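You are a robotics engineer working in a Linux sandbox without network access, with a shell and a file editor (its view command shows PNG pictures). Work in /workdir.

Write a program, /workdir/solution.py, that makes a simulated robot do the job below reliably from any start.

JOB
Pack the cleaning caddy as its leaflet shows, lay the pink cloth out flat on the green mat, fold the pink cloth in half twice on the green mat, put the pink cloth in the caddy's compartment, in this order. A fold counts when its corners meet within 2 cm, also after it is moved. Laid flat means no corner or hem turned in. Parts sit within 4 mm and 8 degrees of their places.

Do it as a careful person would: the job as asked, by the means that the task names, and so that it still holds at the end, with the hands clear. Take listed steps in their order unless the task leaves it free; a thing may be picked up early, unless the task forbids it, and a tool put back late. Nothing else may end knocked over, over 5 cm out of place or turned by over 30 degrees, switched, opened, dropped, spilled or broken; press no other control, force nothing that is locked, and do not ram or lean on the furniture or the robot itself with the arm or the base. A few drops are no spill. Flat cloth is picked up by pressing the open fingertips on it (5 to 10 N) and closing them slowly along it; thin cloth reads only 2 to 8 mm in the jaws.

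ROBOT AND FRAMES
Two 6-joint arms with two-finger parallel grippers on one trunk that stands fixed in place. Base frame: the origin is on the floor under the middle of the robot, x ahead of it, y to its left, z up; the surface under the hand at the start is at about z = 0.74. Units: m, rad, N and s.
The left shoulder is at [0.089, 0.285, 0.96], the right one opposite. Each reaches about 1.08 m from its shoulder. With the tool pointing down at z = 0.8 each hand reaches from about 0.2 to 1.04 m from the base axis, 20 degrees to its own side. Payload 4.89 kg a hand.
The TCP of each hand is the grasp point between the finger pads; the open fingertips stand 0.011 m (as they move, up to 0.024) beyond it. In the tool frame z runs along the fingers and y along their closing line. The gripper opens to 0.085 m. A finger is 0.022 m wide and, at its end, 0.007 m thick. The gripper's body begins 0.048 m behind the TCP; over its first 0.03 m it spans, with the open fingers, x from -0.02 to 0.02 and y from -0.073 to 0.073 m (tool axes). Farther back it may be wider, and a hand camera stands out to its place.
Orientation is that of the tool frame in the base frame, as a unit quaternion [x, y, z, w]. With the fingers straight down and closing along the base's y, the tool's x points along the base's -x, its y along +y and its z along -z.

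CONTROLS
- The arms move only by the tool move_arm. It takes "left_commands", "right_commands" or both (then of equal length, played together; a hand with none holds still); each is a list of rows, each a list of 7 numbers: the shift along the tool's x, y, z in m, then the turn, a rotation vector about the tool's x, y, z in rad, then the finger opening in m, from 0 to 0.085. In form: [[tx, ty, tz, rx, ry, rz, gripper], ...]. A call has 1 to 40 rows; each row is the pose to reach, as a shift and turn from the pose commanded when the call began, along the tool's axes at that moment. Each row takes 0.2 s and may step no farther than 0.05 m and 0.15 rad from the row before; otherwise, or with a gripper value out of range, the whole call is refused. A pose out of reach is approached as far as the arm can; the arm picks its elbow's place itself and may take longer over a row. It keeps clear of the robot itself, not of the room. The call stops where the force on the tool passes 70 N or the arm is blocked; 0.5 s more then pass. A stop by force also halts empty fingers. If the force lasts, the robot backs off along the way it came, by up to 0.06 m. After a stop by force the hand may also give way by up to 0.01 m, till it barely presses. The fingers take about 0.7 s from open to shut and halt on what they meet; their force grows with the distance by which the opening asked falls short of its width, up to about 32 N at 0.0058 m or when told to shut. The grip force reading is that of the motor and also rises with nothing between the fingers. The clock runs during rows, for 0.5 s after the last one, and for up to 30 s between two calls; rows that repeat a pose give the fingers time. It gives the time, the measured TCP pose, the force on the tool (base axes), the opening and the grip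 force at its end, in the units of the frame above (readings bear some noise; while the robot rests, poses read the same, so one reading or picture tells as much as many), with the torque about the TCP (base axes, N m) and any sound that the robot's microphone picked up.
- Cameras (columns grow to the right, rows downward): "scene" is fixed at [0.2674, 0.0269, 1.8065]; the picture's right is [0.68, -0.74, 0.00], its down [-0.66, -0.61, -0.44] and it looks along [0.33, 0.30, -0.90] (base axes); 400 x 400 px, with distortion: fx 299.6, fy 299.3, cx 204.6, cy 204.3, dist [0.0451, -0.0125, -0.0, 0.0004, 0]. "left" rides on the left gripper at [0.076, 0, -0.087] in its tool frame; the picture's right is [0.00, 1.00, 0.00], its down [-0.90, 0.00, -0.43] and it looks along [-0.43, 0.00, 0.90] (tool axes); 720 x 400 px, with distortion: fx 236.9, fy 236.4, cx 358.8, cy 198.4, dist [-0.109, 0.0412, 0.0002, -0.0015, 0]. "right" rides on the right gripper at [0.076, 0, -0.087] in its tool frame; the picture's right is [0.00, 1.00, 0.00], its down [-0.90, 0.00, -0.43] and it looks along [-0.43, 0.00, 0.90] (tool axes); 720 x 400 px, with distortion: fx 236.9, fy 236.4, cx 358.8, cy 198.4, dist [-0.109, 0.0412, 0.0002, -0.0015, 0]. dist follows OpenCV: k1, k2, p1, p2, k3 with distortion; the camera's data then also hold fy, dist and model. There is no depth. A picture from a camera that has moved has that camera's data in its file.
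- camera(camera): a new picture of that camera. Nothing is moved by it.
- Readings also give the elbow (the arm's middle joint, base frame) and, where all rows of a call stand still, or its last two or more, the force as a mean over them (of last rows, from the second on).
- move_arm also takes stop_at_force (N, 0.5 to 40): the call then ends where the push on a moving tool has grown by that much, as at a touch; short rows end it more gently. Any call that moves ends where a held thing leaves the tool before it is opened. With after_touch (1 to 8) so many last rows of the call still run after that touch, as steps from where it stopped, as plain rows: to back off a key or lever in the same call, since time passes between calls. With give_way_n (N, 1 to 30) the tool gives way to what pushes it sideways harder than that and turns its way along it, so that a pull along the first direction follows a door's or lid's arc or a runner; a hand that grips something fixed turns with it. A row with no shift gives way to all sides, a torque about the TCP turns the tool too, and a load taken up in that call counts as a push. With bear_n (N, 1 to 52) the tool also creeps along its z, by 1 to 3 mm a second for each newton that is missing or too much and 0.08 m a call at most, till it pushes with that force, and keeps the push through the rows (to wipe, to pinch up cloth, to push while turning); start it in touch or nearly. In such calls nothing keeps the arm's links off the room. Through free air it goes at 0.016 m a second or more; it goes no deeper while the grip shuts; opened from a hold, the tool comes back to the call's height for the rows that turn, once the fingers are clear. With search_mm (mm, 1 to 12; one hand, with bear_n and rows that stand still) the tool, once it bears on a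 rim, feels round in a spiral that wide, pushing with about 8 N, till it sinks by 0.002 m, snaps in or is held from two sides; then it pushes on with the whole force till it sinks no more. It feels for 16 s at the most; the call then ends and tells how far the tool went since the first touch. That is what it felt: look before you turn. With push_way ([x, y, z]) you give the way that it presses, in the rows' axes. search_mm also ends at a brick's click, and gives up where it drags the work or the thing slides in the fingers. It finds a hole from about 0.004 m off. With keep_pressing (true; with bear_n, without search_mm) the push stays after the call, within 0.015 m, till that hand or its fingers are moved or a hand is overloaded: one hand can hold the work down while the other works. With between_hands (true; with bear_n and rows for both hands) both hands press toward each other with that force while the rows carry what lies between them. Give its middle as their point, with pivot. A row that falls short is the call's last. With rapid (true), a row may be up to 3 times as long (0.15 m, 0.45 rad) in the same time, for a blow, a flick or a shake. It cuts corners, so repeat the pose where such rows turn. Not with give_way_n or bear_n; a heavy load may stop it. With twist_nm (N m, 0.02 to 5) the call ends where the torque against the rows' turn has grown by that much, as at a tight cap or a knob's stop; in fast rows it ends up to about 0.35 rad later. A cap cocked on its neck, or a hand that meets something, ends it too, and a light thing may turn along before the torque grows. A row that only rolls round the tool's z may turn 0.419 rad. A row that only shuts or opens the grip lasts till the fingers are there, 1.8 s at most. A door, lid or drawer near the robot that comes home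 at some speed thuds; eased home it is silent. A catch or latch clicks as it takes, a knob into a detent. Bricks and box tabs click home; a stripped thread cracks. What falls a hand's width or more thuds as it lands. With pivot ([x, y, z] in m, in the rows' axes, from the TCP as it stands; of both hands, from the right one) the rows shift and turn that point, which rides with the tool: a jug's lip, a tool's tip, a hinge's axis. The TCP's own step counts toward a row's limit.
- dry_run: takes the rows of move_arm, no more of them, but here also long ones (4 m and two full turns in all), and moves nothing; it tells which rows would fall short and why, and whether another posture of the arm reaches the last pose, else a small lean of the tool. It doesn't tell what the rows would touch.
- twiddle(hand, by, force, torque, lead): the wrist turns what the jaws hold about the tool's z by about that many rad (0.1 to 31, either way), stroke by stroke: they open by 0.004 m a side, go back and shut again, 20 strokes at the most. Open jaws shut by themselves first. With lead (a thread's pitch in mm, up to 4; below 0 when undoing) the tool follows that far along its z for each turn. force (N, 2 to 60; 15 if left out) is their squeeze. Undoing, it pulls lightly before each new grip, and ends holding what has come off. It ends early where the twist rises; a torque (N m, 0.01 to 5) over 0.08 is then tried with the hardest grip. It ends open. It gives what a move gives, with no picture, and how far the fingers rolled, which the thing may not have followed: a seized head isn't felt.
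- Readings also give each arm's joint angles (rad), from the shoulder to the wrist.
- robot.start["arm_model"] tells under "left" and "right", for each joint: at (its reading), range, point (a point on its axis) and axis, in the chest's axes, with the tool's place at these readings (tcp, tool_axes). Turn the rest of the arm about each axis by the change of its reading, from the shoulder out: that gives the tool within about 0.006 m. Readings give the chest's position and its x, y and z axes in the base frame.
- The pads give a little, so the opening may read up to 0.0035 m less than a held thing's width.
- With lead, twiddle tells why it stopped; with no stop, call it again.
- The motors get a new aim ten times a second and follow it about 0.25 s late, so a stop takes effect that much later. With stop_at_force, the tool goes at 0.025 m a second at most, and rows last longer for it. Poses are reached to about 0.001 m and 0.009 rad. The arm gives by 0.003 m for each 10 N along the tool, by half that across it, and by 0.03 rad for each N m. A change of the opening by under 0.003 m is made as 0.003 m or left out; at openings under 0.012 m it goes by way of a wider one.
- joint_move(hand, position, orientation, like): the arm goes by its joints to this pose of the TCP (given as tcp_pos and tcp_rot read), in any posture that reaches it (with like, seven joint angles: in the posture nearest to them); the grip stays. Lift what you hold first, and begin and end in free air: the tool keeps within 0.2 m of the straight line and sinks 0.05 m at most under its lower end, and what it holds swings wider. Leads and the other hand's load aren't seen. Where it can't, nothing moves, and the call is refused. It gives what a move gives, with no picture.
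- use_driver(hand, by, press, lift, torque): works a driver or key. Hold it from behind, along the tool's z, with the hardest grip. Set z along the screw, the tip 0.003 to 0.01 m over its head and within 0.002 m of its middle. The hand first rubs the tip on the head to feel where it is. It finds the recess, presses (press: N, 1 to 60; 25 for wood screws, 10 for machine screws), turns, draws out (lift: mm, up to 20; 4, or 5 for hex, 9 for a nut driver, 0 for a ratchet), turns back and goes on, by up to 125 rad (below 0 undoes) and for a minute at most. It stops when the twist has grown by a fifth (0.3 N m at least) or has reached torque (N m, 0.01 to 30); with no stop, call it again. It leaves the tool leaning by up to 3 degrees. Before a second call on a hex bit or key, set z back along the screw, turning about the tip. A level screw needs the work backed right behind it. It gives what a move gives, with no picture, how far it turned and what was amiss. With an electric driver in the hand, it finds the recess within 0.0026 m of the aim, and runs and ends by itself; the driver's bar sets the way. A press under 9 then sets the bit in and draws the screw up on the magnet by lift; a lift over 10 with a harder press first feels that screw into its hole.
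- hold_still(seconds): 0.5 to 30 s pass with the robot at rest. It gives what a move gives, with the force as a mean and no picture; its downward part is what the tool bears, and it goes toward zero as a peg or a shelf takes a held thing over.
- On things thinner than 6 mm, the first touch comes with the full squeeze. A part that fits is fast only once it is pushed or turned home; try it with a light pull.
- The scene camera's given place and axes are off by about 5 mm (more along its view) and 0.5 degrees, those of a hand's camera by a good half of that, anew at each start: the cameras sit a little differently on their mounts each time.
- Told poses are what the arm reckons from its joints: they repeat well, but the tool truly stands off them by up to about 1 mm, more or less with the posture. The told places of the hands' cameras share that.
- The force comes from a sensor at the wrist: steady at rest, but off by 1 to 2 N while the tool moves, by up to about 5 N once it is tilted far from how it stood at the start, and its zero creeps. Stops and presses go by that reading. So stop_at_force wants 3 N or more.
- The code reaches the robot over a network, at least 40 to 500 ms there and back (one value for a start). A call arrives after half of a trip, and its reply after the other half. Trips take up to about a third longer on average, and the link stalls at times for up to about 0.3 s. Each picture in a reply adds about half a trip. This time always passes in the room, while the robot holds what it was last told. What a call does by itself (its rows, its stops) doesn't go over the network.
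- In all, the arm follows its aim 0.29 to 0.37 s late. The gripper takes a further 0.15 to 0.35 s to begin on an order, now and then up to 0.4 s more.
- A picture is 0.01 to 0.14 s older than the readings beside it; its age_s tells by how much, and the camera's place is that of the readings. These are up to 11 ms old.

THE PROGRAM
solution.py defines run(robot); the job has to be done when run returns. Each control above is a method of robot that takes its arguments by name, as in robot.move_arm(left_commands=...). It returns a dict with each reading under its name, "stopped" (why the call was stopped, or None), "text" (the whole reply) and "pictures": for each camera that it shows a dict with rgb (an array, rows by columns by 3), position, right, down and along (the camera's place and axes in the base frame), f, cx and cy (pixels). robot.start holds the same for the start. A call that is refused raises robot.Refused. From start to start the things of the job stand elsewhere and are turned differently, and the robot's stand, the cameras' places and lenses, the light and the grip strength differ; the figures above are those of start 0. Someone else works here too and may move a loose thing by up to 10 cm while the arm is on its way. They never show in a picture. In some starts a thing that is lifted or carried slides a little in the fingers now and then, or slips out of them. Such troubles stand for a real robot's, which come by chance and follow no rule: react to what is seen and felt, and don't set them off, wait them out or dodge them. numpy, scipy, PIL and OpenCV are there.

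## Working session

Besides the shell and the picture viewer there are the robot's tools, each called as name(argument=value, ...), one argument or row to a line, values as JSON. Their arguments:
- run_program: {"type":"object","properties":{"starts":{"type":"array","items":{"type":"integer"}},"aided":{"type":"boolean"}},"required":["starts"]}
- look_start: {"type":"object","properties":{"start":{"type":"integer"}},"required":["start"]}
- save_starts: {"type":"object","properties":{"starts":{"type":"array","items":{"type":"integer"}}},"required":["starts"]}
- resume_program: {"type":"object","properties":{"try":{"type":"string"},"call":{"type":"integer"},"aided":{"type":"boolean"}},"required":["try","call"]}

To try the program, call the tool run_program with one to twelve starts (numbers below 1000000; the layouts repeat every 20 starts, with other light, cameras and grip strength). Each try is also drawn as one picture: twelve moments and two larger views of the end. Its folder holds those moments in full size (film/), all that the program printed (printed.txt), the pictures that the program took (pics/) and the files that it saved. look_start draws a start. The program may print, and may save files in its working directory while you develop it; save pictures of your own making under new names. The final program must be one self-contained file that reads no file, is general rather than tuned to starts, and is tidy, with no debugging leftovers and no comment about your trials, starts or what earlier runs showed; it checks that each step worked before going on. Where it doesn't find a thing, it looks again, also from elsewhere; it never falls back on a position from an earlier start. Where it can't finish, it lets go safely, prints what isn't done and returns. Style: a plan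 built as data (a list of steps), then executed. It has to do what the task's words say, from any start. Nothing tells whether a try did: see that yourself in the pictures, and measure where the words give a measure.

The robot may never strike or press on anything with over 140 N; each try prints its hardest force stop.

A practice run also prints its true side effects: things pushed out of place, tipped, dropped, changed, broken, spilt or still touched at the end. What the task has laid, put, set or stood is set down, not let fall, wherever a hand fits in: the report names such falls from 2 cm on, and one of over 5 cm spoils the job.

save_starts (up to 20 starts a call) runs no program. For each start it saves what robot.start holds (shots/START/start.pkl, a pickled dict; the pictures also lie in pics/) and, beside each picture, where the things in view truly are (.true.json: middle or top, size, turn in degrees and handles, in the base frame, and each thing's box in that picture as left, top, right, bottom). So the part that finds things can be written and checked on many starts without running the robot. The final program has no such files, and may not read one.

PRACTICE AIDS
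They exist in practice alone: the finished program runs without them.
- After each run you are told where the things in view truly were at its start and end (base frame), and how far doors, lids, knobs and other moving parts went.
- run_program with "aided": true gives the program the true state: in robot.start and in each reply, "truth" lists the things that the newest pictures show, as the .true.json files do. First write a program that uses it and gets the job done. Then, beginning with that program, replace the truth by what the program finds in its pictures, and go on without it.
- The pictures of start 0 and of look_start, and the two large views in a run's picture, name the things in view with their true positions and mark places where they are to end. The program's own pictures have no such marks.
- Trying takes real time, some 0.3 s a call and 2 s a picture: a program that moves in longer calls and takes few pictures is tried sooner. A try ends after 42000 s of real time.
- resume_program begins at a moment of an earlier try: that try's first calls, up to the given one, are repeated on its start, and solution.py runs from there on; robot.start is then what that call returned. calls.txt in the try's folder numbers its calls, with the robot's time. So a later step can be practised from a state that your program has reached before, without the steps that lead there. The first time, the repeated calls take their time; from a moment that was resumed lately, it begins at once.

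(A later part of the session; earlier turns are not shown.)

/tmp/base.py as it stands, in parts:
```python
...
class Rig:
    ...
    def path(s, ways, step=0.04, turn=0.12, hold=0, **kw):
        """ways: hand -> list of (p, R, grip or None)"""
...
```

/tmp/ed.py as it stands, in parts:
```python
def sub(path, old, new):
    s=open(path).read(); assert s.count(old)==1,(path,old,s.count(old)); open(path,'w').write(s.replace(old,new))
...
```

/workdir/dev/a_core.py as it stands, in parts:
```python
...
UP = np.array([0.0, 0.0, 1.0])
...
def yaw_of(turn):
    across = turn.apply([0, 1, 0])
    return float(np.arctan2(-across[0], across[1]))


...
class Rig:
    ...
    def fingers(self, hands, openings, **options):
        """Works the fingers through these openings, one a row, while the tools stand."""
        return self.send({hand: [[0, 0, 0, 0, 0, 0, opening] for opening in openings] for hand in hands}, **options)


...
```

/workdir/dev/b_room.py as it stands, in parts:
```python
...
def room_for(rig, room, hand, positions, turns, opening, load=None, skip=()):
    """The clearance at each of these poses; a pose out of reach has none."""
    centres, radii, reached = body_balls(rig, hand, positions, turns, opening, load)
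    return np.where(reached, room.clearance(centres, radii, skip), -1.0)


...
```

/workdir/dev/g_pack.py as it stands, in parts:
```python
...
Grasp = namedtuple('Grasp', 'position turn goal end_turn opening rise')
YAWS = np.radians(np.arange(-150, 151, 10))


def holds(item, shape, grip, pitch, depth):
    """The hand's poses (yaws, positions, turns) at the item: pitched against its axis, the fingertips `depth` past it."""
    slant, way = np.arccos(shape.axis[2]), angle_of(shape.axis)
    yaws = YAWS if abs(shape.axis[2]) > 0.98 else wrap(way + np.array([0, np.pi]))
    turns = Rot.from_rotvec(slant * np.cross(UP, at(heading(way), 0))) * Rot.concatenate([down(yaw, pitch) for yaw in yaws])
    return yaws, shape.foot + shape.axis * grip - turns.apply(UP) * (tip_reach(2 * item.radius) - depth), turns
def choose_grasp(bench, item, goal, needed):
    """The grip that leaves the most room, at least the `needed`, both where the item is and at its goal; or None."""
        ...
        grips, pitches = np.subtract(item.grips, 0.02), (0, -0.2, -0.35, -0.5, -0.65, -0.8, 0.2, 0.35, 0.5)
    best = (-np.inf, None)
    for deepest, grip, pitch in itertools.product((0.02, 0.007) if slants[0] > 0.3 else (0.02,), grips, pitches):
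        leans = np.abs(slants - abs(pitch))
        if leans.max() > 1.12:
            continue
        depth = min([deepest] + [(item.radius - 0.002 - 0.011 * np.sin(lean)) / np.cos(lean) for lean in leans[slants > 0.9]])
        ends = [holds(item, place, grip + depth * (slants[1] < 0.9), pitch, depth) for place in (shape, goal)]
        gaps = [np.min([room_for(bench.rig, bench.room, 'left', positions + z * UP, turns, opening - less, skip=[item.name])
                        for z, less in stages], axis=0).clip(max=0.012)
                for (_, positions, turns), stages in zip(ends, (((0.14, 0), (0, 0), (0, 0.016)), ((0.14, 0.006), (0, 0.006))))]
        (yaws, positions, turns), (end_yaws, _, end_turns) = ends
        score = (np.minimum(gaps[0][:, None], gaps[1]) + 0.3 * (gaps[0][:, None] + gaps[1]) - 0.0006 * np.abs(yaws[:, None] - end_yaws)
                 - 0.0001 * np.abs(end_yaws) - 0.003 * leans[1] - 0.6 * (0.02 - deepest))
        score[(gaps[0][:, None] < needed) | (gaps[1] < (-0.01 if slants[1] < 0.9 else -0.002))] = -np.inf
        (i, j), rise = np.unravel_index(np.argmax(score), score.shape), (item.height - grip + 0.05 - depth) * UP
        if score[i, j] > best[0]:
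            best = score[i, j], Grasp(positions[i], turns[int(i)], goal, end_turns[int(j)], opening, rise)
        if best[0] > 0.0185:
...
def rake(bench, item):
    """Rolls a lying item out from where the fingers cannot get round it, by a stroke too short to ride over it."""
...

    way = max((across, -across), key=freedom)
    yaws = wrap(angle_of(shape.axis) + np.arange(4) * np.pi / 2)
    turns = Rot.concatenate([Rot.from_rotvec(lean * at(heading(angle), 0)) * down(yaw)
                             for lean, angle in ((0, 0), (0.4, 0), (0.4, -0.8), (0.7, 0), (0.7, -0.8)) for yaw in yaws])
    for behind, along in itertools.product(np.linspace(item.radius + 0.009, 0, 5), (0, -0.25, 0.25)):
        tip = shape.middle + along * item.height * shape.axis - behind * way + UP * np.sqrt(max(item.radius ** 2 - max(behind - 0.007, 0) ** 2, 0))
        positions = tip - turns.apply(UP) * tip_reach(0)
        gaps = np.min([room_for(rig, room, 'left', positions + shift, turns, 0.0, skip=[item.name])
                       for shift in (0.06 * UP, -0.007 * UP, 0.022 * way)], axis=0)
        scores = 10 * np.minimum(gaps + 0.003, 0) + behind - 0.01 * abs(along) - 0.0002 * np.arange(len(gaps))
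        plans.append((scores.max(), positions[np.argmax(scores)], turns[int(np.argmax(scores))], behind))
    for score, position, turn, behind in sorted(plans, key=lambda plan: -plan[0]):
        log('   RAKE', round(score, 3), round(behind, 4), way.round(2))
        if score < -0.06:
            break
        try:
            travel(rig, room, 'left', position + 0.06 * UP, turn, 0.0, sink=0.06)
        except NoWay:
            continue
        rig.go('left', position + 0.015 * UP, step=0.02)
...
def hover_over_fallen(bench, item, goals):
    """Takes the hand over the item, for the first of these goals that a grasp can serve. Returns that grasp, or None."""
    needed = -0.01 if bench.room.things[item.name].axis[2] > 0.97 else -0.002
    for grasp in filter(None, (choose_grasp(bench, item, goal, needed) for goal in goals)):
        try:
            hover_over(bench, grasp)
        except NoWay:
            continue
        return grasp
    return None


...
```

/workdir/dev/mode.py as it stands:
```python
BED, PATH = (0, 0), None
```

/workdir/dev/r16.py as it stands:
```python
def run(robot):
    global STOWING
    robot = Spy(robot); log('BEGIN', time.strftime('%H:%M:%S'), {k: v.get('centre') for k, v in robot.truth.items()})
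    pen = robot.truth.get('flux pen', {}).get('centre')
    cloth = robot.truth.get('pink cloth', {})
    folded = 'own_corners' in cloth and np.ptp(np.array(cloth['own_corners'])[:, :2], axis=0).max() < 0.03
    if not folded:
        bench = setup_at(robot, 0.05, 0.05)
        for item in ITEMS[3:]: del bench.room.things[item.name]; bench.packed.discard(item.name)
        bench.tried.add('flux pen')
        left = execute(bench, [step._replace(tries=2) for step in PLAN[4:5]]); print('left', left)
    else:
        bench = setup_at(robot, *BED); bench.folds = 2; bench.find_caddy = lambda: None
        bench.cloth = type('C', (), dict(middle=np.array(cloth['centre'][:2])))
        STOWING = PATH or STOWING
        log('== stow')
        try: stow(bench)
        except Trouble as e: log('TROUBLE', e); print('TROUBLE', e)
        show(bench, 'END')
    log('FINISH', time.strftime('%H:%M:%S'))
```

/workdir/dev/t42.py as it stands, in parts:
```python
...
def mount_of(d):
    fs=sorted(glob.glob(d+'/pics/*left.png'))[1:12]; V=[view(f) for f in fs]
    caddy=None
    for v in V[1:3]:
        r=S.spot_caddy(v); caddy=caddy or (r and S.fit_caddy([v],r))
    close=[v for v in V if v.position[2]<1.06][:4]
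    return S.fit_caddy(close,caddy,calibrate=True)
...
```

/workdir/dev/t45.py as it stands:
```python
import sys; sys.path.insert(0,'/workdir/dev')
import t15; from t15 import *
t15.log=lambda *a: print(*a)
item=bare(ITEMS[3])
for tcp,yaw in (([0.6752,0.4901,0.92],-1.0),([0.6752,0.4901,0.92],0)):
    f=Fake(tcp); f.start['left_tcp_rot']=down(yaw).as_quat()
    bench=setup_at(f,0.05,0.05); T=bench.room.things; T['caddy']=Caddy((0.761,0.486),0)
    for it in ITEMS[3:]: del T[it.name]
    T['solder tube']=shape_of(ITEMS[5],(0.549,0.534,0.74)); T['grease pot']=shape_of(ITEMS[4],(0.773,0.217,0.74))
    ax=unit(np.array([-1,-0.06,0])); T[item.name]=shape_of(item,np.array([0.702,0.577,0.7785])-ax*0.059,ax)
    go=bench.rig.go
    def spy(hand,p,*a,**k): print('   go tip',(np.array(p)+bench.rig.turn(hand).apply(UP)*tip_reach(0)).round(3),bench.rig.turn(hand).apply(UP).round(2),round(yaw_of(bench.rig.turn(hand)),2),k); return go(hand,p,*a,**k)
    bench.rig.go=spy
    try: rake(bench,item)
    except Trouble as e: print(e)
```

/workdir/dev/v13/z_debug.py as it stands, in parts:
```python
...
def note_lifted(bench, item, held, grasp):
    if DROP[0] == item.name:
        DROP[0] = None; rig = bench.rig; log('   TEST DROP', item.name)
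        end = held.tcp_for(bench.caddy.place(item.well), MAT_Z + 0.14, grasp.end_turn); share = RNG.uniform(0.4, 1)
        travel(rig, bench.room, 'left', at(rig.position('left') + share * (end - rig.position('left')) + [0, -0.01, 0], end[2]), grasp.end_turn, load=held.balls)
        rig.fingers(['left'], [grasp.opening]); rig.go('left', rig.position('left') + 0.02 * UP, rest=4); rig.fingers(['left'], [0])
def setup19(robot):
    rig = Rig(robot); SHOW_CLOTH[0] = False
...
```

```bash
cd /workdir; python3 - <<'EOF'
import sys; sys.path.insert(0,'dev')
from ed import sub
p='dev/g_pack.py'
sub(p,'''    for score, position, turn, behind in sorted(plans''','''    rig.fingers(['left'], [0])
    for score, position, turn, behind in sorted(plans''')
sub(p,'''    for grasp in filter(None, (choose_grasp(bench, item, goal, needed) for goal in goals)):
        try:''','''    for grasp in filter(None, (choose_grasp(bench, item, goal, needed) for goal in goals)):
        bench.rig.fingers(['left'], [grasp.opening])
        try:''')
EOF
grep -n "def fingers" -A8 dev/a_core.py; timeout 300 python3 dev/t45.py; bash dev/mk.sh h_outline.py i_cloth.py j_fold.py k_plan.py z_debug.py mode.py r16.py
```

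```text
288:    def fingers(self, hands, openings, **options):
289-        """Works the fingers through these openings, one a row, while the tools stand."""
290-        return self.send({hand: [[0, 0, 0, 0, 0, 0, opening] for opening in openings] for hand in hands}, **options)
291-
292-
293-def remount(picture, turn, shift):
294-    """Corrects a picture's pose by a small turn and shift in the camera's own axes."""
295-    picture.position = picture.position + picture.axes @ shift
296-    picture.axes = picture.axes @ turn.as_matrix()
   RAKE 0.017 0.0175 [ 0.06 -1.    0.  ]
   RAKE 0.014 0.0175 [ 0.06 -1.    0.  ]
   RAKE 0.014 0.0175 [ 0.06 -1.    0.  ]
   RAKE 0.012 0.0131 [ 0.06 -1.    0.  ]
   RAKE 0.01 0.0131 [ 0.06 -1.    0.  ]
   RAKE 0.01 0.0131 [ 0.06 -1.    0.  ]
   RAKE 0.008 0.0088 [ 0.06 -1.    0.  ]
   RAKE 0.005 0.0088 [ 0.06 -1.    0.  ]
   RAKE 0.005 0.0088 [ 0.06 -1.    0.  ]
   RAKE 0.004 0.0044 [ 0.06 -1.    0.  ]
   RAKE 0.001 0.0044 [ 0.06 -1.    0.  ]
   RAKE 0.001 0.0044 [ 0.06 -1.    0.  ]
   RAKE -0.001 0.0 [ 0.06 -1.    0.  ]
   RAKE -0.003 0.0 [ 0.06 -1.    0.  ]
   RAKE -0.003 0.0 [ 0.06 -1.    0.  ]
no room to get at the flux pen
   RAKE 0.017 0.0175 [ 0.06 -1.    0.  ]
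   RAKE 0.014 0.0175 [ 0.06 -1.    0.  ]
   RAKE 0.014 0.0175 [ 0.06 -1.    0.  ]
   RAKE 0.012 0.0131 [ 0.06 -1.    0.  ]
   RAKE 0.01 0.0131 [ 0.06 -1.    0.  ]
   RAKE 0.01 0.0131 [ 0.06 -1.    0.  ]
   RAKE 0.008 0.0088 [ 0.06 -1.    0.  ]
   RAKE 0.005 0.0088 [ 0.06 -1.    0.  ]
   RAKE 0.005 0.0088 [ 0.06 -1.    0.  ]
   RAKE 0.004 0.0044 [ 0.06 -1.    0.  ]
   RAKE 0.001 0.0044 [ 0.06 -1.    0.  ]
   RAKE 0.001 0.0044 [ 0.06 -1.    0.  ]
   RAKE -0.001 0.0 [ 0.06 -1.    0.  ]
   RAKE -0.003 0.0 [ 0.06 -1.    0.  ]
   RAKE -0.003 0.0 [ 0.06 -1.    0.  ]
no room to get at the flux pen
```

```bash
cd /workdir; cat >> dev/t45.py <<'EOF'
rf=t15.room_for
def spy_rf(rig,room,hand,p,r,w,load=None,skip=()):
    g=rf(rig,room,hand,p,r,w,load,skip)
    if not skip and N[0]<22: N[0]+=1; print(w,p[-1].round(3),r[len(p)-1].apply(UP).round(2),round(yaw_of(r[len(p)-1]),2),'gaps',g[0].round(3),g[-1].round(3),g.min().round(3),g.argmin(),len(g),p[g.argmin()].round(3))
    return g
N=[0]; t15.room_for=spy_rf; t15.log=lambda *a: None
try: rake(bench,item)
except Trouble as e: print(e)
EOF
timeout 300 python3 dev/t45.py | tail -24
```

```text
no room to get at the flux pen
0.0 [0.701 0.585 0.861] [-0.    0.39 -0.92] -3.08 gaps 0.028 0.025 -1.0 22 29 [0.698 0.574 0.92 ]
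0.0 [0.701 0.585 0.861] [-0.    0.39 -0.92] -3.08 gaps 0.028 0.025 -1.0 25 34 [0.698 0.574 0.96 ]
0.0 [0.701 0.585 0.861] [-0.    0.39 -0.92] -3.08 gaps 0.028 0.025 -1.0 27 39 [0.698 0.574 1.01 ]
0.0 [0.701 0.585 0.861] [-0.    0.39 -0.92] -3.08 gaps 0.028 0.025 -1.0 30 45 [0.698 0.574 1.07 ]
0.0 [0.701 0.585 0.861] [-0.    0.39 -0.92] -3.08 gaps 0.028 0.025 -1.0 23 33 [0.699 0.504 0.92 ]
0.0 [0.701 0.585 0.861] [-0.    0.39 -0.92] -3.08 gaps 0.028 0.025 -1.0 26 38 [0.699 0.504 0.96 ]
0.0 [0.701 0.585 0.861] [-0.    0.39 -0.92] -3.08 gaps 0.028 0.025 -1.0 28 43 [0.699 0.504 1.01 ]
0.0 [0.701 0.585 0.861] [-0.    0.39 -0.92] -3.08 gaps 0.028 0.025 -1.0 31 49 [0.699 0.504 1.07 ]
0.0 [0.701 0.585 0.861] [-0.    0.39 -0.92] -3.08 gaps 0.028 0.025 -1.0 28 42 [0.7   0.425 0.92 ]
0.0 [0.701 0.585 0.861] [-0.    0.39 -0.92] -3.08 gaps 0.028 0.025 -1.0 31 47 [0.7   0.425 0.96 ]
0.0 [0.701 0.585 0.861] [-0.    0.39 -0.92] -3.08 gaps 0.028 0.025 -1.0 33 52 [0.7   0.425 1.01 ]
0.0 [0.701 0.585 0.861] [-0.    0.39 -0.92] -3.08 gaps 0.028 0.025 -1.0 36 58 [0.7   0.425 1.07 ]
0.0 [0.701 0.585 0.861] [-0.    0.39 -0.92] -3.08 gaps 0.028 0.025 -1.0 33 50 [0.701 0.335 0.92 ]
0.0 [0.701 0.585 0.861] [-0.    0.39 -0.92] -3.08 gaps 0.028 0.025 -1.0 36 55 [0.701 0.335 0.96 ]
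0.0 [0.701 0.585 0.861] [-0.    0.39 -0.92] -3.08 gaps 0.028 0.025 -1.0 38 60 [0.701 0.335 1.01 ]
0.0 [0.701 0.585 0.861] [-0.    0.39 -0.92] -3.08 gaps 0.028 0.025 -1.0 41 66 [0.701 0.335 1.07 ]
0.0 [0.701 0.585 0.861] [-0.    0.39 -0.92] -3.08 gaps 0.028 0.025 -1.0 25 29 [0.698 0.574 0.873]
0.0 [0.701 0.585 0.861] [-0.    0.39 -0.92] -3.08 gaps 0.028 0.025 -1.0 31 35 [0.688 0.574 0.882]
0.0 [0.701 0.585 0.861] [-0.    0.39 -0.92] -3.08 gaps 0.028 0.025 -1.0 22 26 [0.698 0.574 0.868]
0.0 [0.701 0.585 0.861] [-0.    0.39 -0.92] -3.08 gaps 0.028 0.025 -1.0 28 32 [0.688 0.574 0.878]
0.0 [0.73  0.587 0.861] [-0.    0.39 -0.92] -3.08 gaps 0.028 0.011 -1.0 22 29 [0.724 0.575 0.92 ]
0.0 [0.73  0.587 0.861] [-0.    0.39 -0.92] -3.08 gaps 0.028 0.011 -1.0 25 34 [0.724 0.575 0.96 ]
no room to get at the flux pen
```

```bash
cd /workdir; grep -n "def yaw_of" -A6 dev/a_core.py; grep -n "def down" -A6 dev/a_core.py; grep -n "def trace" -A26 dev/a_core.py
```

```text
64:def yaw_of(turn):
65-    across = turn.apply([0, 1, 0])
66-    return float(np.arctan2(-across[0], across[1]))
67-
68-
69-def split_turn(start, end):
70-    """A turn as a swing about the vertical, which never passes the wrist's end stop, and a tipping of the tool."""
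59:def down(yaw=0.0, pitch=0.0):
60-    """Fingers down, the camera on the side opposite to `yaw`; `pitch` swings the fingers toward `yaw`."""
61-    return Rot.from_euler('z', yaw) * Rot.from_euler('y', -pitch) * Rot.from_quat([0, 1, 0, 0])
62-
63-
64-def yaw_of(turn):
65-    across = turn.apply([0, 1, 0])
240:    def trace(self, ways, step=0.045, spin=0.14):
241-        """Cuts way points ({hand: [(position, turn, opening), ...]}) into short steps, in time with each other.
242-
243-        A turn or opening of None stays as it is. Each list begins with the hand's present pose.
244-        """
245-        poses = {hand: [(self.position(hand), self.turn(hand), self.grip[hand])] for hand in ways}
246-        for stage in zip(*ways.values()):
247-            legs, count = {}, 1
248-            for hand, (position, turn, opening) in zip(ways, stage):
249-                p, r, g = poses[hand][-1]
250-                yaw, tilt, swing, tip = split_turn(r, r if turn is None else turn)
251-                legs[hand] = (p, np.asarray(position, float) - p, yaw, tilt, swing, tip, g if opening is None else opening)
252-                count = max(count, np.linalg.norm(legs[hand][1]) / step, (abs(swing) + np.linalg.norm(tip)) / spin)
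253-            for hand, (p, shift, yaw, tilt, swing, tip, opening) in legs.items():
254-                poses[hand] += [(p + t * shift, Rot.from_euler('z', yaw + t * swing) * tilt * Rot.from_rotvec(t * tip), opening)
255-                                for t in np.linspace(0, 1, int(np.ceil(count)) + 1)[1:]]
256-        return poses
257-
258-    def meets_itself(self, hand, way):
259-        """Whether the robot reckons that the arm would meet its body along this way; only a leaning tool is at risk."""
260-        (origin, start, _), *poses = self.trace({hand: way})[hand]
261-        if all(turn.apply(UP)[2] < -0.9 for _, turn, _ in poses):
262-            return False
263-        rows = [[*start.inv().apply(p - origin), *(start.inv() * r).as_rotvec(), g] for p, r, g in poses[::-1 - len(poses) // 40][::-1]]
264-        return "robot's body" in self.robot.dry_run(**{hand + '_commands': np.array(rows).tolist()})['text']
265-
266-    def follow(self, ways, step=0.045, spin=0.14, rest=0, **options):
```

```bash
cd /workdir; python3 - <<'EOF'
import sys; sys.path.insert(0,'dev')
from ed import sub
sub('dev/a_core.py',"    return float(np.arctan2(-across[0], across[1]))\n","    return np.arctan2(-across[..., 0], across[..., 1])\n")
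p='dev/g_pack.py'
sub(p,'''YAWS = np.radians(np.arange(-150, 151, 10))
''','''YAWS = np.radians(np.arange(-150, 151, 10))


def room_to_work(bench, item, positions, turns, opening):
    """The clearance of the hand from all but the item; a pose beyond the wrist's end stop has none."""
    gaps = room_for(bench.rig, bench.room, 'left', positions, turns, opening, skip=[item.name])
    return np.where(yaw_of(turns) > YAWS[0] - 0.01, gaps, -1.0)
''')
sub(p,'''        gaps = [np.min([room_for(bench.rig, bench.room, 'left', positions + z * UP, turns, opening - less, skip=[item.name])
                        for z, less in stages], axis=0).clip(max=0.012)
''','''        gaps = [np.min([room_to_work(bench, item, positions + z * UP, turns, opening - less) for z, less in stages], axis=0).clip(max=0.012)
''')
sub(p,'''        gaps = np.min([room_for(rig, room, 'left', positions + shift, turns, 0.0, skip=[item.name])
                       for shift in (0.06 * UP, -0.007 * UP, 0.022 * way)], axis=0)
''','''        gaps = np.min([room_to_work(bench, item, positions + shift, turns, 0.0) for shift in (0.06 * UP, -0.007 * UP, 0.022 * way)], axis=0)
''')
EOF
timeout 300 python3 dev/t45.py 2>&1 | head -14; python3 - <<'EOF'
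import sys; sys.path.insert(0,'/workdir/dev')
from t42 import mount_of
CAD,M=mount_of('/workdir/runs/056_start807'); print(M[0].as_rotvec().tolist(), M[1].tolist())
open('/workdir/dev/mode.py','w').write('BED, PATH = (0, 0), None\nMOUNT = Rot.from_rotvec(%r), np.array(%r)\n'%(M[0].as_rotvec().tolist(), M[1].tolist()))
EOF
cd /workdir; sed -i 's/bench.tried.add(.flux pen.)/bench.tried.add("flux pen"); bench.mount = MOUNT/; s/    global STOWING//; s/        STOWING = PATH or STOWING//' dev/r16.py; grep -n "mount" dev/f_bench.py; bash dev/mk.sh h_outline.py i_cloth.py j_fold.py k_plan.py z_debug.py mode.py r16.py; (timeout 1500 python3 dev/t27.py > my/t27.txt 2>&1 &)
```

```text
   RAKE 0.016 0.0175 [ 0.06 -1.    0.  ]
   go tip [0.701 0.594 0.794] [ 0.    0.39 -0.92] -1.52 {'step': 0.02}
   go tip [0.701 0.594 0.772] [-0.    0.39 -0.92] -1.52 {'step': 0.003, 'stop_at_force': 3}
   go tip [0.702 0.573 0.772] [-0.    0.39 -0.92] -1.52 {'step': 0.002, 'bear_n': 3}
   go tip [0.702 0.573 0.842] [-0.    0.39 -0.92] -1.52 {'step': 0.025}
   RAKE 0.016 0.0175 [ 0.06 -1.    0.  ]
   go tip [0.701 0.594 0.794] [-0.    0.39 -0.92] -1.52 {'step': 0.02}
   go tip [0.701 0.594 0.772] [-0.    0.39 -0.92] -1.52 {'step': 0.003, 'stop_at_force': 3}
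   go tip [0.702 0.573 0.772] [-0.    0.39 -0.92] -1.52 {'step': 0.002, 'bear_n': 3}
   go tip [0.702 0.573 0.842] [-0.    0.39 -0.92] -1.52 {'step': 0.025}
0.0 [0.701 0.585 0.861] [ 0.    0.39 -0.92] -1.52 gaps 0.043 0.025 0.025 3 4 [0.701 0.585 0.861]
   go tip [0.701 0.594 0.794] [-0.    0.39 -0.92] -1.52 {'step': 0.02}
   go tip [0.701 0.594 0.772] [-0.    0.39 -0.92] -1.52 {'step': 0.003, 'stop_at_force': 3}
   go tip [0.702 0.573 0.772] [-0.    0.39 -0.92] -1.52 {'step': 0.002, 'bear_n': 3}
[-0.0018024185964533085, -0.0008927545263181502, -0.0015301740373307828] [-0.00016458137772081864, -0.0018729415647301508, 0.004881338965120343]
26:        self.mount = Rot.identity(), np.zeros(3)
38:        remount(view, *self.mount)
133:    bench.room.things['caddy'], bench.mount = fitted
```

resume_program(
  try="056_start807",
  call=87,
  aided=true,
)

```text
start 807: the program ran to its end; ended at 233 s after 38 calls; force stops 0; side effects: none; picture: runs/060_start807/film.png
truly, at the start (base frame, m): alcohol bottle middle [0.602, 0.647, 0.789], turned 172.0 degrees; contact cleaner can middle [0.536, 0.36, 0.792], turned -118.0 degrees; swab tube middle [0.522, 0.45, 0.785], turned 53.0 degrees; flux pen middle [0.583, 0.439, 0.799], turned -90.0 degrees; grease pot middle [0.773, 0.217, 0.765], turned -49.0 degrees; solder tube middle [0.549, 0.534, 0.783], turned -107.0 degrees; pink cloth middle [0.816, 0.102, 0.758], its own corners [[0.789, 0.066, 0.741], [0.746, 0.118, 0.758], [0.727, 0.102, 0.757], [0.958, 0.046, 0.749]], 24% lying open; green mat top [0.848, 0.038, 0.74], turned 90.0 degrees; caddy's compartment top [0.76, 0.423, 0.745], turned 90.0 degrees; direction contact pad middle [0.573, -0.2, 0.75], turned -90.0 degrees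; button contact pad middle [0.573, -0.275, 0.75], turned -90.0 degrees; front shell middle [0.663, -0.265, 0.752], turned -90.0 degrees; cleaning caddy middle [0.76, 0.485, 0.755], turned -90.0 degrees; direction key middle [0.763, -0.215, 0.747], turned -90.0 degrees; menu contact pad middle [0.573, -0.345, 0.75], turned -90.0 degrees; menu key middle [0.823, -0.165, 0.747], turned -90.0 degrees
truly, at the end (base frame, m): alcohol bottle middle [0.826, 0.616, 0.794], turned 172.0 degrees; contact cleaner can middle [0.826, 0.557, 0.797], turned -119.0 degrees; swab tube middle [0.761, 0.615, 0.79], turned 53.0 degrees; flux pen middle [0.619, 0.569, 0.749], turned 157.0 degrees; grease pot middle [0.773, 0.217, 0.765], turned -49.0 degrees; solder tube middle [0.549, 0.534, 0.783], turned -107.0 degrees; pink cloth middle [0.816, 0.102, 0.758], its own corners [[0.789, 0.066, 0.741], [0.746, 0.118, 0.758], [0.727, 0.102, 0.757], [0.958, 0.046, 0.749]], 24% lying open; green mat top [0.848, 0.038, 0.74], turned 90.0 degrees; caddy's compartment top [0.76, 0.423, 0.745], turned 90.0 degrees; button contact pad middle [0.573, -0.275, 0.75], turned -90.0 degrees; direction contact pad middle [0.573, -0.2, 0.75], turned -90.0 degrees; menu contact pad middle [0.573, -0.345, 0.75], turned -90.0 degrees; front shell middle [0.663, -0.265, 0.752], turned -90.0 degrees; pad circuit board middle [0.573, -0.48, 0.753], turned -90.0 degrees; back shell middle [0.663, -0.47, 0.748], turned -90.0 degrees
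Could not pack the flux pen: the flux pen has slipped from the fingers.
Could not pack the flux pen: the flux pen has slipped from the fingers.
left [Step(name='pack the flux pen', routine=<function pack at 0x7f9c41dc9b20>, arguments=(Item(name='flux pen', well=(0.0, 0.072), paint=(50, 13, 0.36), grips=(0.075, 0.1), bands=((0.011, 0.0085, 3), (0.091, 0.0085, 1), (0.118, 0.006, 2))),), again=None, tries=2)]
```

```bash
cd /workdir; cat runs/060_start807/log.txt | cut -c1-240; cat my/t27.txt | tail -30; ls runs/060_start807/pics/*.png | tr '\n' ' '
```

```text
BEGIN 03:07:26 {'alcohol bottle': [0.826, 0.616, 0.794], 'contact cleaner can': [0.826, 0.557, 0.797], 'swab tube': [0.761, 0.615, 0.79], 'flux pen': [0.608, 0.558, 0.749], 'grease pot': [0.773, 0.217, 0.765], 'solder tube': [0.549, 0.534, 
== pack the flux pen
#1 t=148.0 l[0.6066, 0.3965, 1.1] F[0.0, 0.7, -0.1] w0.0851  (2s)
#2 pic left
#3 t=149.7 l[0.6056, 0.3965, 1.0999] F[0.0, 0.6, -0.3] w0.0851  (3s)
#4 pic left
#5 t=152.4 l[0.6131, 0.5265, 0.9] F[-0.2, -0.1, 0.3] w0.0851  (5s)
#6 pic left
#7 t=154.0 l[0.5949, 0.4167, 0.8996] F[-0.1, 0.8, 0.1] w0.0851  (3s)
#8 pic left
#9 t=155.8 l[0.5136, 0.5261, 0.8995] F[-0.3, 0.5, 0.1] w0.0851  (5s)
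#10 pic left
   fits [3411, 3408, 3410, 2232, 1776, 1587]
   flat 0.999
   agreements [0.89, 0.85, 0.49]
   FALLEN flux pen ([0.6092, 0.5568, 0.7485], [0.42, 0.91, 0.0]) true {'centre': [0.608, 0.558, 0.749], 'size': [0.017, 0.017, 0.118], 'yaw': 156.0, 'tilt': 90, 'foot_top_z': [0.738, 0.759]}
#11 t=169.6 l[0.5136, 0.5261, 0.8996] F[0.1, 0.2, 0.0] w0.0317  (26s)
#12 t=175.3 l[0.6195, 0.581, 0.8414] F[-0.4, 0.2, -0.1] w0.0317  (11s)
   RETRIEVE relay
#13 t=176.3 l[0.6209, 0.5805, 0.8266] F[-0.3, 0.0, 0.1] w0.0317  (2s)
#14 t=179.5 l[0.6201, 0.5806, 0.7678] F[-0.3, 0.3, 0.5] w0.0317 stop_at_force=8  (6s)
#15 pic left
   between 0.89
#16 t=181.2 l[0.62, 0.5805, 0.7677] F[-0.3, -0.1, 0.5] w0.0167  (4s)
#17 t=182.8 l[0.6202, 0.5807, 0.8189] F[-0.7, 0.2, -0.1] w0.0095 STOP stopped in row 3 (left hand): the held thing left the tool; the commanded pose is now the measured one (4s)
TROUBLE the flux pen has slipped from the fingers
#18 t=184.3 l[0.6202, 0.5806, 0.819] F[-0.7, 0.1, -0.2] w0.0396 r[0.45, -0.3002, 1.05] F[-0.1, 0.0, 0.1] w0.0403  (3s)
#19 t=189.0 l[0.4198, 0.539, 1.0599] F[-0.3, 0.2, 0.1] w0.0851 r[0.4198, -0.2579, 1.06] F[0.2, -0.6, 0.3] w0.0851  (9s)
== pack the flux pen
#20 t=191.2 l[0.606, 0.3972, 1.1001] F[0.1, 0.1, -0.2] w0.0851  (5s)
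#21 pic left
#22 t=192.8 l[0.606, 0.3976, 1.1001] F[-0.4, 0.8, 0.0] w0.0851  (2s)
#23 pic left
#24 t=195.6 l[0.6182, 0.5309, 0.9006] F[-0.5, 0.3, 0.1] w0.0851  (5s)
#25 pic left
#26 t=197.1 l[0.5977, 0.4211, 0.9003] F[0.3, 0.8, 0.0] w0.0851  (3s)
#27 pic left
#28 t=198.9 l[0.5182, 0.5314, 0.9002] F[-0.5, 0.3, 0.1] w0.0851  (3s)
#29 pic left
   fits [3365, 3360, 3358, 2198, 1754, 1738]
   flat 0.997
   agreements [0.88, 0.86, 0.49]
   FALLEN flux pen ([0.6139, 0.5626, 0.7485], [0.42, 0.91, 0.0]) true {'centre': [0.612, 0.563, 0.749], 'size': [0.017, 0.017, 0.118], 'yaw': 155.0, 'tilt': 90, 'foot_top_z': [0.737, 0.76]}
#30 t=213.7 l[0.5184, 0.5311, 0.9001] F[-0.2, 0.3, -0.3] w0.0311  (34s)
#31 t=219.3 l[0.6255, 0.5869, 0.8416] F[-0.1, 0.4, -0.2] w0.0311  (12s)
   RETRIEVE relay
#32 t=220.3 l[0.625, 0.5859, 0.8262] F[-0.5, 0.3, 0.0] w0.0311  (2s)
#33 t=223.5 l[0.6251, 0.587, 0.7682] F[-0.9, 0.2, 0.0] w0.0311 stop_at_force=8  (8s)
#34 pic left
   between 0.88
#35 t=225.1 l[0.625, 0.587, 0.7681] F[-1.0, 0.2, 0.5] w0.0167  (4s)
#36 t=226.4 l[0.6244, 0.5862, 0.8183] F[-0.6, 0.3, -0.4] w0.0072 STOP stopped in row 3 (left hand): the held thing left the tool; the commanded pose is now the measured one (6s)
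TROUBLE the flux pen has slipped from the fingers
#37 t=228.3 l[0.6245, 0.5862, 0.8183] F[-0.4, 0.4, -0.6] w0.0403 r[0.4199, -0.2578, 1.06] F[-0.1, -0.4, -0.1] w0.0403  (4s)
#38 t=232.9 l[0.4195, 0.5395, 1.0595] F[-0.6, 1.0, 0.5] w0.0851 r[0.4199, -0.2577, 1.0601] F[-0.1, -0.5, 0.1] w0.0851  (10s)
FINISH 03:11:08
(0, 0) |fold_once drapes [(-0.0, 12), (0.0047, 7)] part [0.035] |fold_again drapes 0.0099584719073974 part [0.025] part [0.073] best hand left gap 0.004 [-0.71 -0.71] part [0.028] |stow part [0.086] part [0.027]
(-0.05, -0.05) |fold_once drapes [(-0.0, 12), (0.0047, 7)] part [0.035] |fold_again drapes 0.0099584719073974 part [0.025] part [0.073] best hand left gap 0.004 [-0.71 -0.71] part [0.028] |stow part [0.086] part [0.019]
(0, 0.05) |fold_once drapes [(-0.0, 12), (0.0047, 7)] part [0.035] |fold_again drapes 0.0099584719073974 part [0.025] part [0.073] best hand left gap 0.004 [-0.71 -0.71] part [0.028] |stow part [0.086] part [0.036]
(0.1, 0.1) |fold_once drapes [(-0.0, 12), (0.0047, 7)] part [0.045] |fold_again drapes 0.011303060223542435 part [0.025] part [0.0, -0.001, -0.002, -0.003, -0.004] best hand left gap 0.004 [-0.71 -0.71] part [0.028] |stow part [0.086] part [0.04]
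(0.1, 0.05) |fold_once drapes [(-0.0, 12), (0.0047, 7)] part [0.035] |fold_again drapes 0.010901313730411696 part [0.025] part [0.0, -0.001, -0.002, -0.003, -0.004] best hand left gap 0.004 [-0.71 -0.71] part [0.028] |stow part [0.086] part [0.031]
(0.05, 0.05) |fold_once drapes [(-0.0, 12), (0.0047, 7)] part [0.035] |fold_again drapes 0.0099584719073974 part [0.025] part [0.073] best hand left gap 0.004 [-0.71 -0.71] part [0.028] |stow part [0.086] part [0.034]
(-0.05, 0.1) |fold_once drapes [(-0.0, 12), (0.0047, 7)] part [0.032] |fold_again drapes 0.0099584719073974 part [0.025] part [0.073] best hand left gap 0.004 [-0.71 -0.71] part [0.028] |stow part [0.086] part [0.041]
(-0.1, -0.05) |fold_once drapes [(-0.0, 12), (0.0047, 7)] part [0.036] |fold_again drapes 0.0099584719073974 part [0.025] part [0.073] best hand left gap 0.004 [-0.71 -0.71] part [0.028] |stow part [0.086] part [0.021]
(0, -0.05) |fold_once drapes [(-0.0, 12), (0.0047, 7)] part [0.035] |fold_again drapes 0.0099584719073974 part [0.025] part [0.073] best hand left gap 0.004 [-0.71 -0.71] part [0.028] |stow part [0.086] part [0.018]
(-0.1, 0.1) |fold_once drapes [(-0.0, 12), (0.0047, 7)] part [0.024] |fold_again drapes 0.0099584719073974 part [0.025] part [0.073] best hand left gap 0.004 [-0.71 -0.71] part [0.028] |stow part [0.086] part [0.041]
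(-0.05, 0) |fold_once drapes [(-0.0, 12), (0.0047, 7)] part [0.035] |fold_again drapes 0.0099584719073974 part [0.025] part [0.073] best hand left gap 0.004 [-0.71 -0.71] part [0.028] |stow part [0.086] part [0.029]
(-0.1, 0.05) |fold_once drapes [(-0.0, 12), (0.0047, 7)] part [0.035] |fold_again drapes 0.0099584719073974 part [0.025] part [0.073] best hand left gap 0.004 [-0.71 -0.71] part [0.028] |stow part [0.086] part [0.041]
runs/060_start807/pics/109_left.png runs/060_start807/pics/111_left.png runs/060_start807/pics/113_left.png runs/060_start807/pics/115_left.png runs/060_start807/pics/117_left.png runs/060_start807/pics/120_left.png runs/060_start807/pics/127_left.png runs/060_start807/pics/134_left.png runs/060_start807/pics/136_left.png runs/060_start807/pics/138_left.png runs/060_start807/pics/140_left.png runs/060_start807/pics/142_left.png runs/060_start807/pics/149_left.png 
```

```bash
cd /workdir; python3 - <<'EOF'
import cv2, numpy as np
ims=[cv2.imread('runs/060_start807/pics/%d_left.png'%n) for n in (113,127,138,149)]+[cv2.imread('runs/057_start807/pics/%d_left.png'%n) for n in (115,124)]
rows=[np.hstack(ims[i:i+2]) for i in range(0,6,2)]
cv2.imwrite('my/a.png',np.vstack(rows))
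EOF
grep -h "slipped from the fingers" runs/0[3-5]*/printed.txt | sort | uniq -c; grep -l "Could not pack" runs/0[3-5]*/printed.txt | tr '\n' ' '; ls -d runs/0[3-5]* | wc -l
```

```text
      1 Could not pack the alcohol bottle: the alcohol bottle has slipped from the fingers.
      8 Could not pack the contact cleaner can: the contact cleaner can has slipped from the fingers.
      4 Could not pack the flux pen: the flux pen has slipped from the fingers.
      4 Could not pack the grease pot: the grease pot has slipped from the fingers.
      3 Could not pack the solder tube: the solder tube has slipped from the fingers.
      2 Could not pack the swab tube: the swab tube has slipped from the fingers.
runs/032_start302/printed.txt runs/032_start304/printed.txt runs/032_start305/printed.txt runs/032_start306/printed.txt runs/032_start307/printed.txt runs/032_start309/printed.txt runs/032_start311/printed.txt runs/039_start413/printed.txt runs/039_start414/printed.txt runs/039_start417/printed.txt runs/039_start418/printed.txt runs/039_start419/printed.txt runs/039_start420/printed.txt runs/039_start422/printed.txt runs/039_start429/printed.txt runs/048_start500/printed.txt runs/048_start504/printed.txt runs/048_start510/printed.txt runs/048_start512/printed.txt runs/049_start602/printed.txt runs/049_start610/printed.txt runs/049_start614/printed.txt runs/049_start615/printed.txt runs/055_start709/printed.txt runs/055_start710/printed.txt runs/055_start712/printed.txt runs/055_start715/printed.txt runs/056_start807/printed.txt runs/057_start807/printed.txt 96
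```

View /workdir/my/a.png

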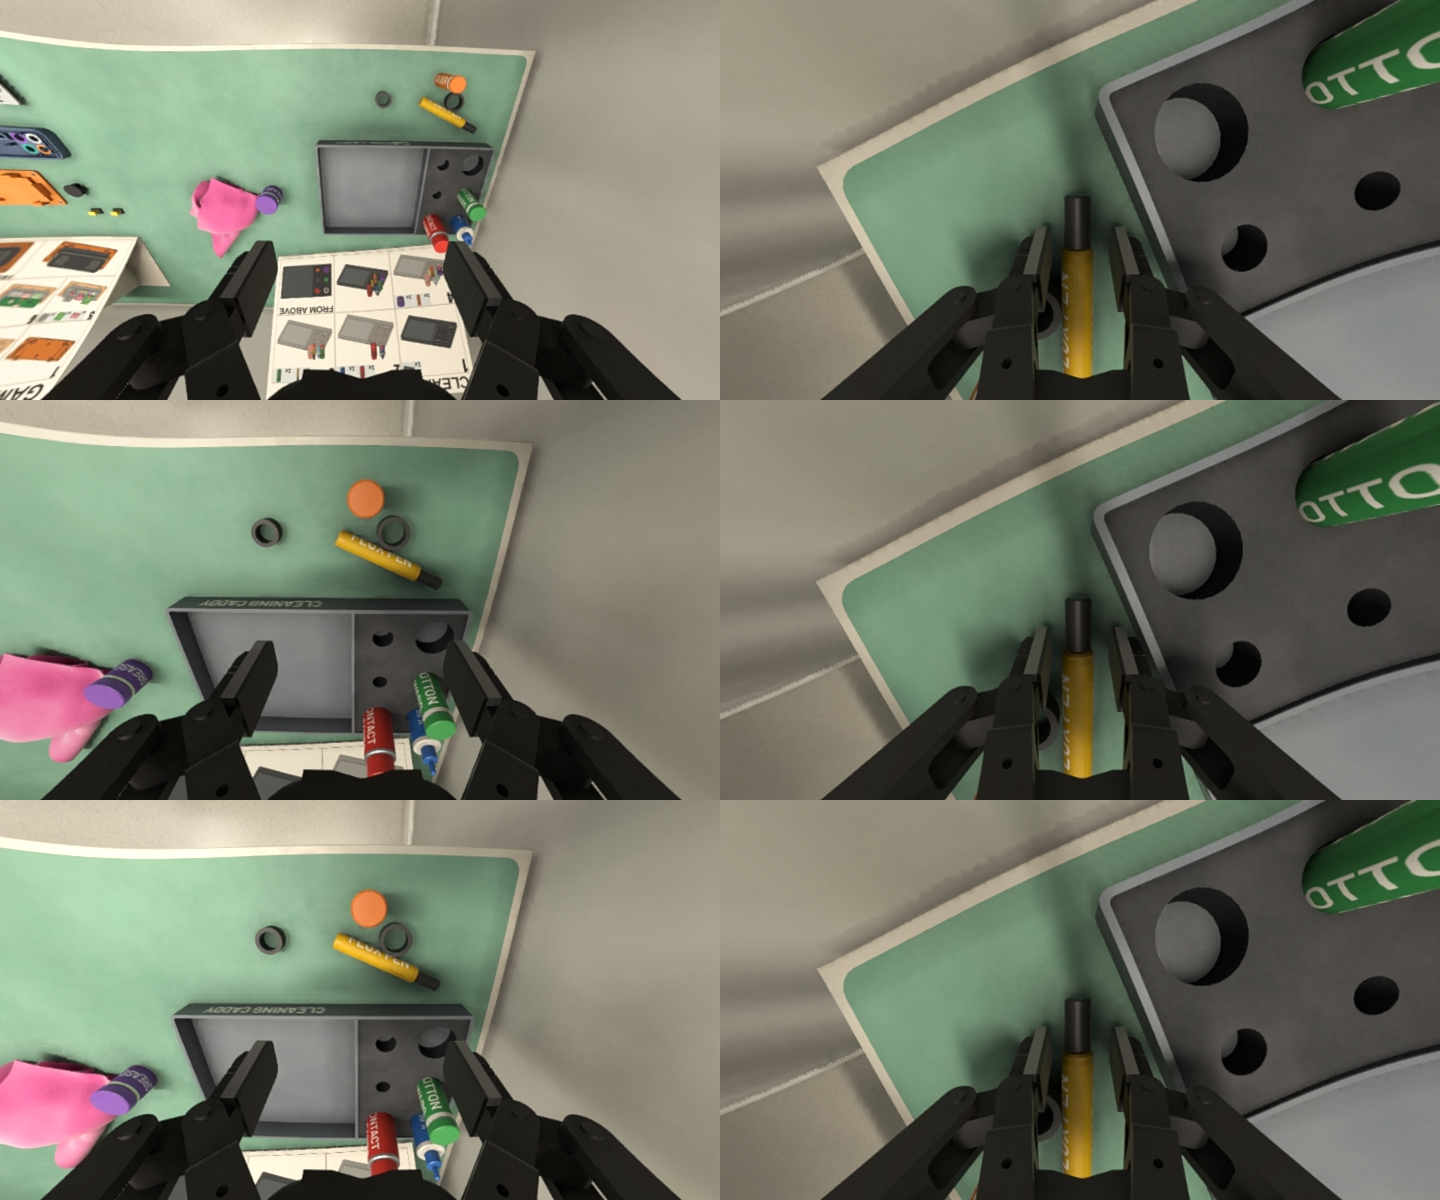

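```bash
cd /workdir; sed -i 's/tries=2/tries=4/' dev/r16.py; bash dev/mk.sh h_outline.py i_cloth.py j_fold.py k_plan.py z_debug.py mode.py r16.py
```

```text
(no output)
```

resume_program(
  try="056_start807",
  call=87,
  aided=true,
)

```text
start 807: the program ran to its end; ended at 296 s after 71 calls; force stops 0; side effects: none; picture: runs/061_start807/film.png
truly, at the start (base frame, m): alcohol bottle middle [0.602, 0.647, 0.789], turned 172.0 degrees; contact cleaner can middle [0.536, 0.36, 0.792], turned -118.0 degrees; swab tube middle [0.522, 0.45, 0.785], turned 53.0 degrees; flux pen middle [0.583, 0.439, 0.799], turned -90.0 degrees; grease pot middle [0.773, 0.217, 0.765], turned -49.0 degrees; solder tube middle [0.549, 0.534, 0.783], turned -107.0 degrees; pink cloth middle [0.816, 0.102, 0.758], its own corners [[0.789, 0.066, 0.741], [0.746, 0.118, 0.758], [0.727, 0.102, 0.757], [0.958, 0.046, 0.749]], 24% lying open; green mat top [0.848, 0.038, 0.74], turned 90.0 degrees; caddy's compartment top [0.76, 0.423, 0.745], turned 90.0 degrees; direction contact pad middle [0.573, -0.2, 0.75], turned -90.0 degrees; button contact pad middle [0.573, -0.275, 0.75], turned -90.0 degrees; front shell middle [0.663, -0.265, 0.752], turned -90.0 degrees; cleaning caddy middle [0.76, 0.485, 0.755], turned -90.0 degrees; direction key middle [0.763, -0.215, 0.747], turned -90.0 degrees; menu contact pad middle [0.573, -0.345, 0.75], turned -90.0 degrees; menu key middle [0.823, -0.165, 0.747], turned -90.0 degrees
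truly, at the end (base frame, m): alcohol bottle middle [0.826, 0.616, 0.794], turned 172.0 degrees; contact cleaner can middle [0.826, 0.557, 0.797], turned -119.0 degrees; swab tube middle [0.761, 0.615, 0.79], turned 53.0 degrees; flux pen middle [0.76, 0.556, 0.804], turned 100.0 degrees; grease pot middle [0.773, 0.217, 0.765], turned -49.0 degrees; solder tube middle [0.549, 0.534, 0.783], turned -107.0 degrees; pink cloth middle [0.816, 0.102, 0.758], its own corners [[0.789, 0.066, 0.741], [0.746, 0.118, 0.758], [0.727, 0.102, 0.757], [0.958, 0.046, 0.749]], 24% lying open; green mat top [0.848, 0.038, 0.74], turned 90.0 degrees; caddy's compartment top [0.76, 0.423, 0.745], turned 90.0 degrees; cleaning caddy middle [0.76, 0.485, 0.755], turned -90.0 degrees; leaflet middle [1.029, 0.417, 0.873], turned -83.0 degrees; button contact pad middle [0.573, -0.275, 0.75], turned -90.0 degrees; direction contact pad middle [0.573, -0.2, 0.75], turned -90.0 degrees; menu contact pad middle [0.573, -0.345, 0.75], turned -90.0 degrees; front shell middle [0.663, -0.265, 0.752], turned -90.0 degrees; pad circuit board middle [0.573, -0.48, 0.753], turned -90.0 degrees
Could not pack the flux pen: stopped in row 5 (left hand): the held thing left the tool; the commanded pose is now the measured one.
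left []
```

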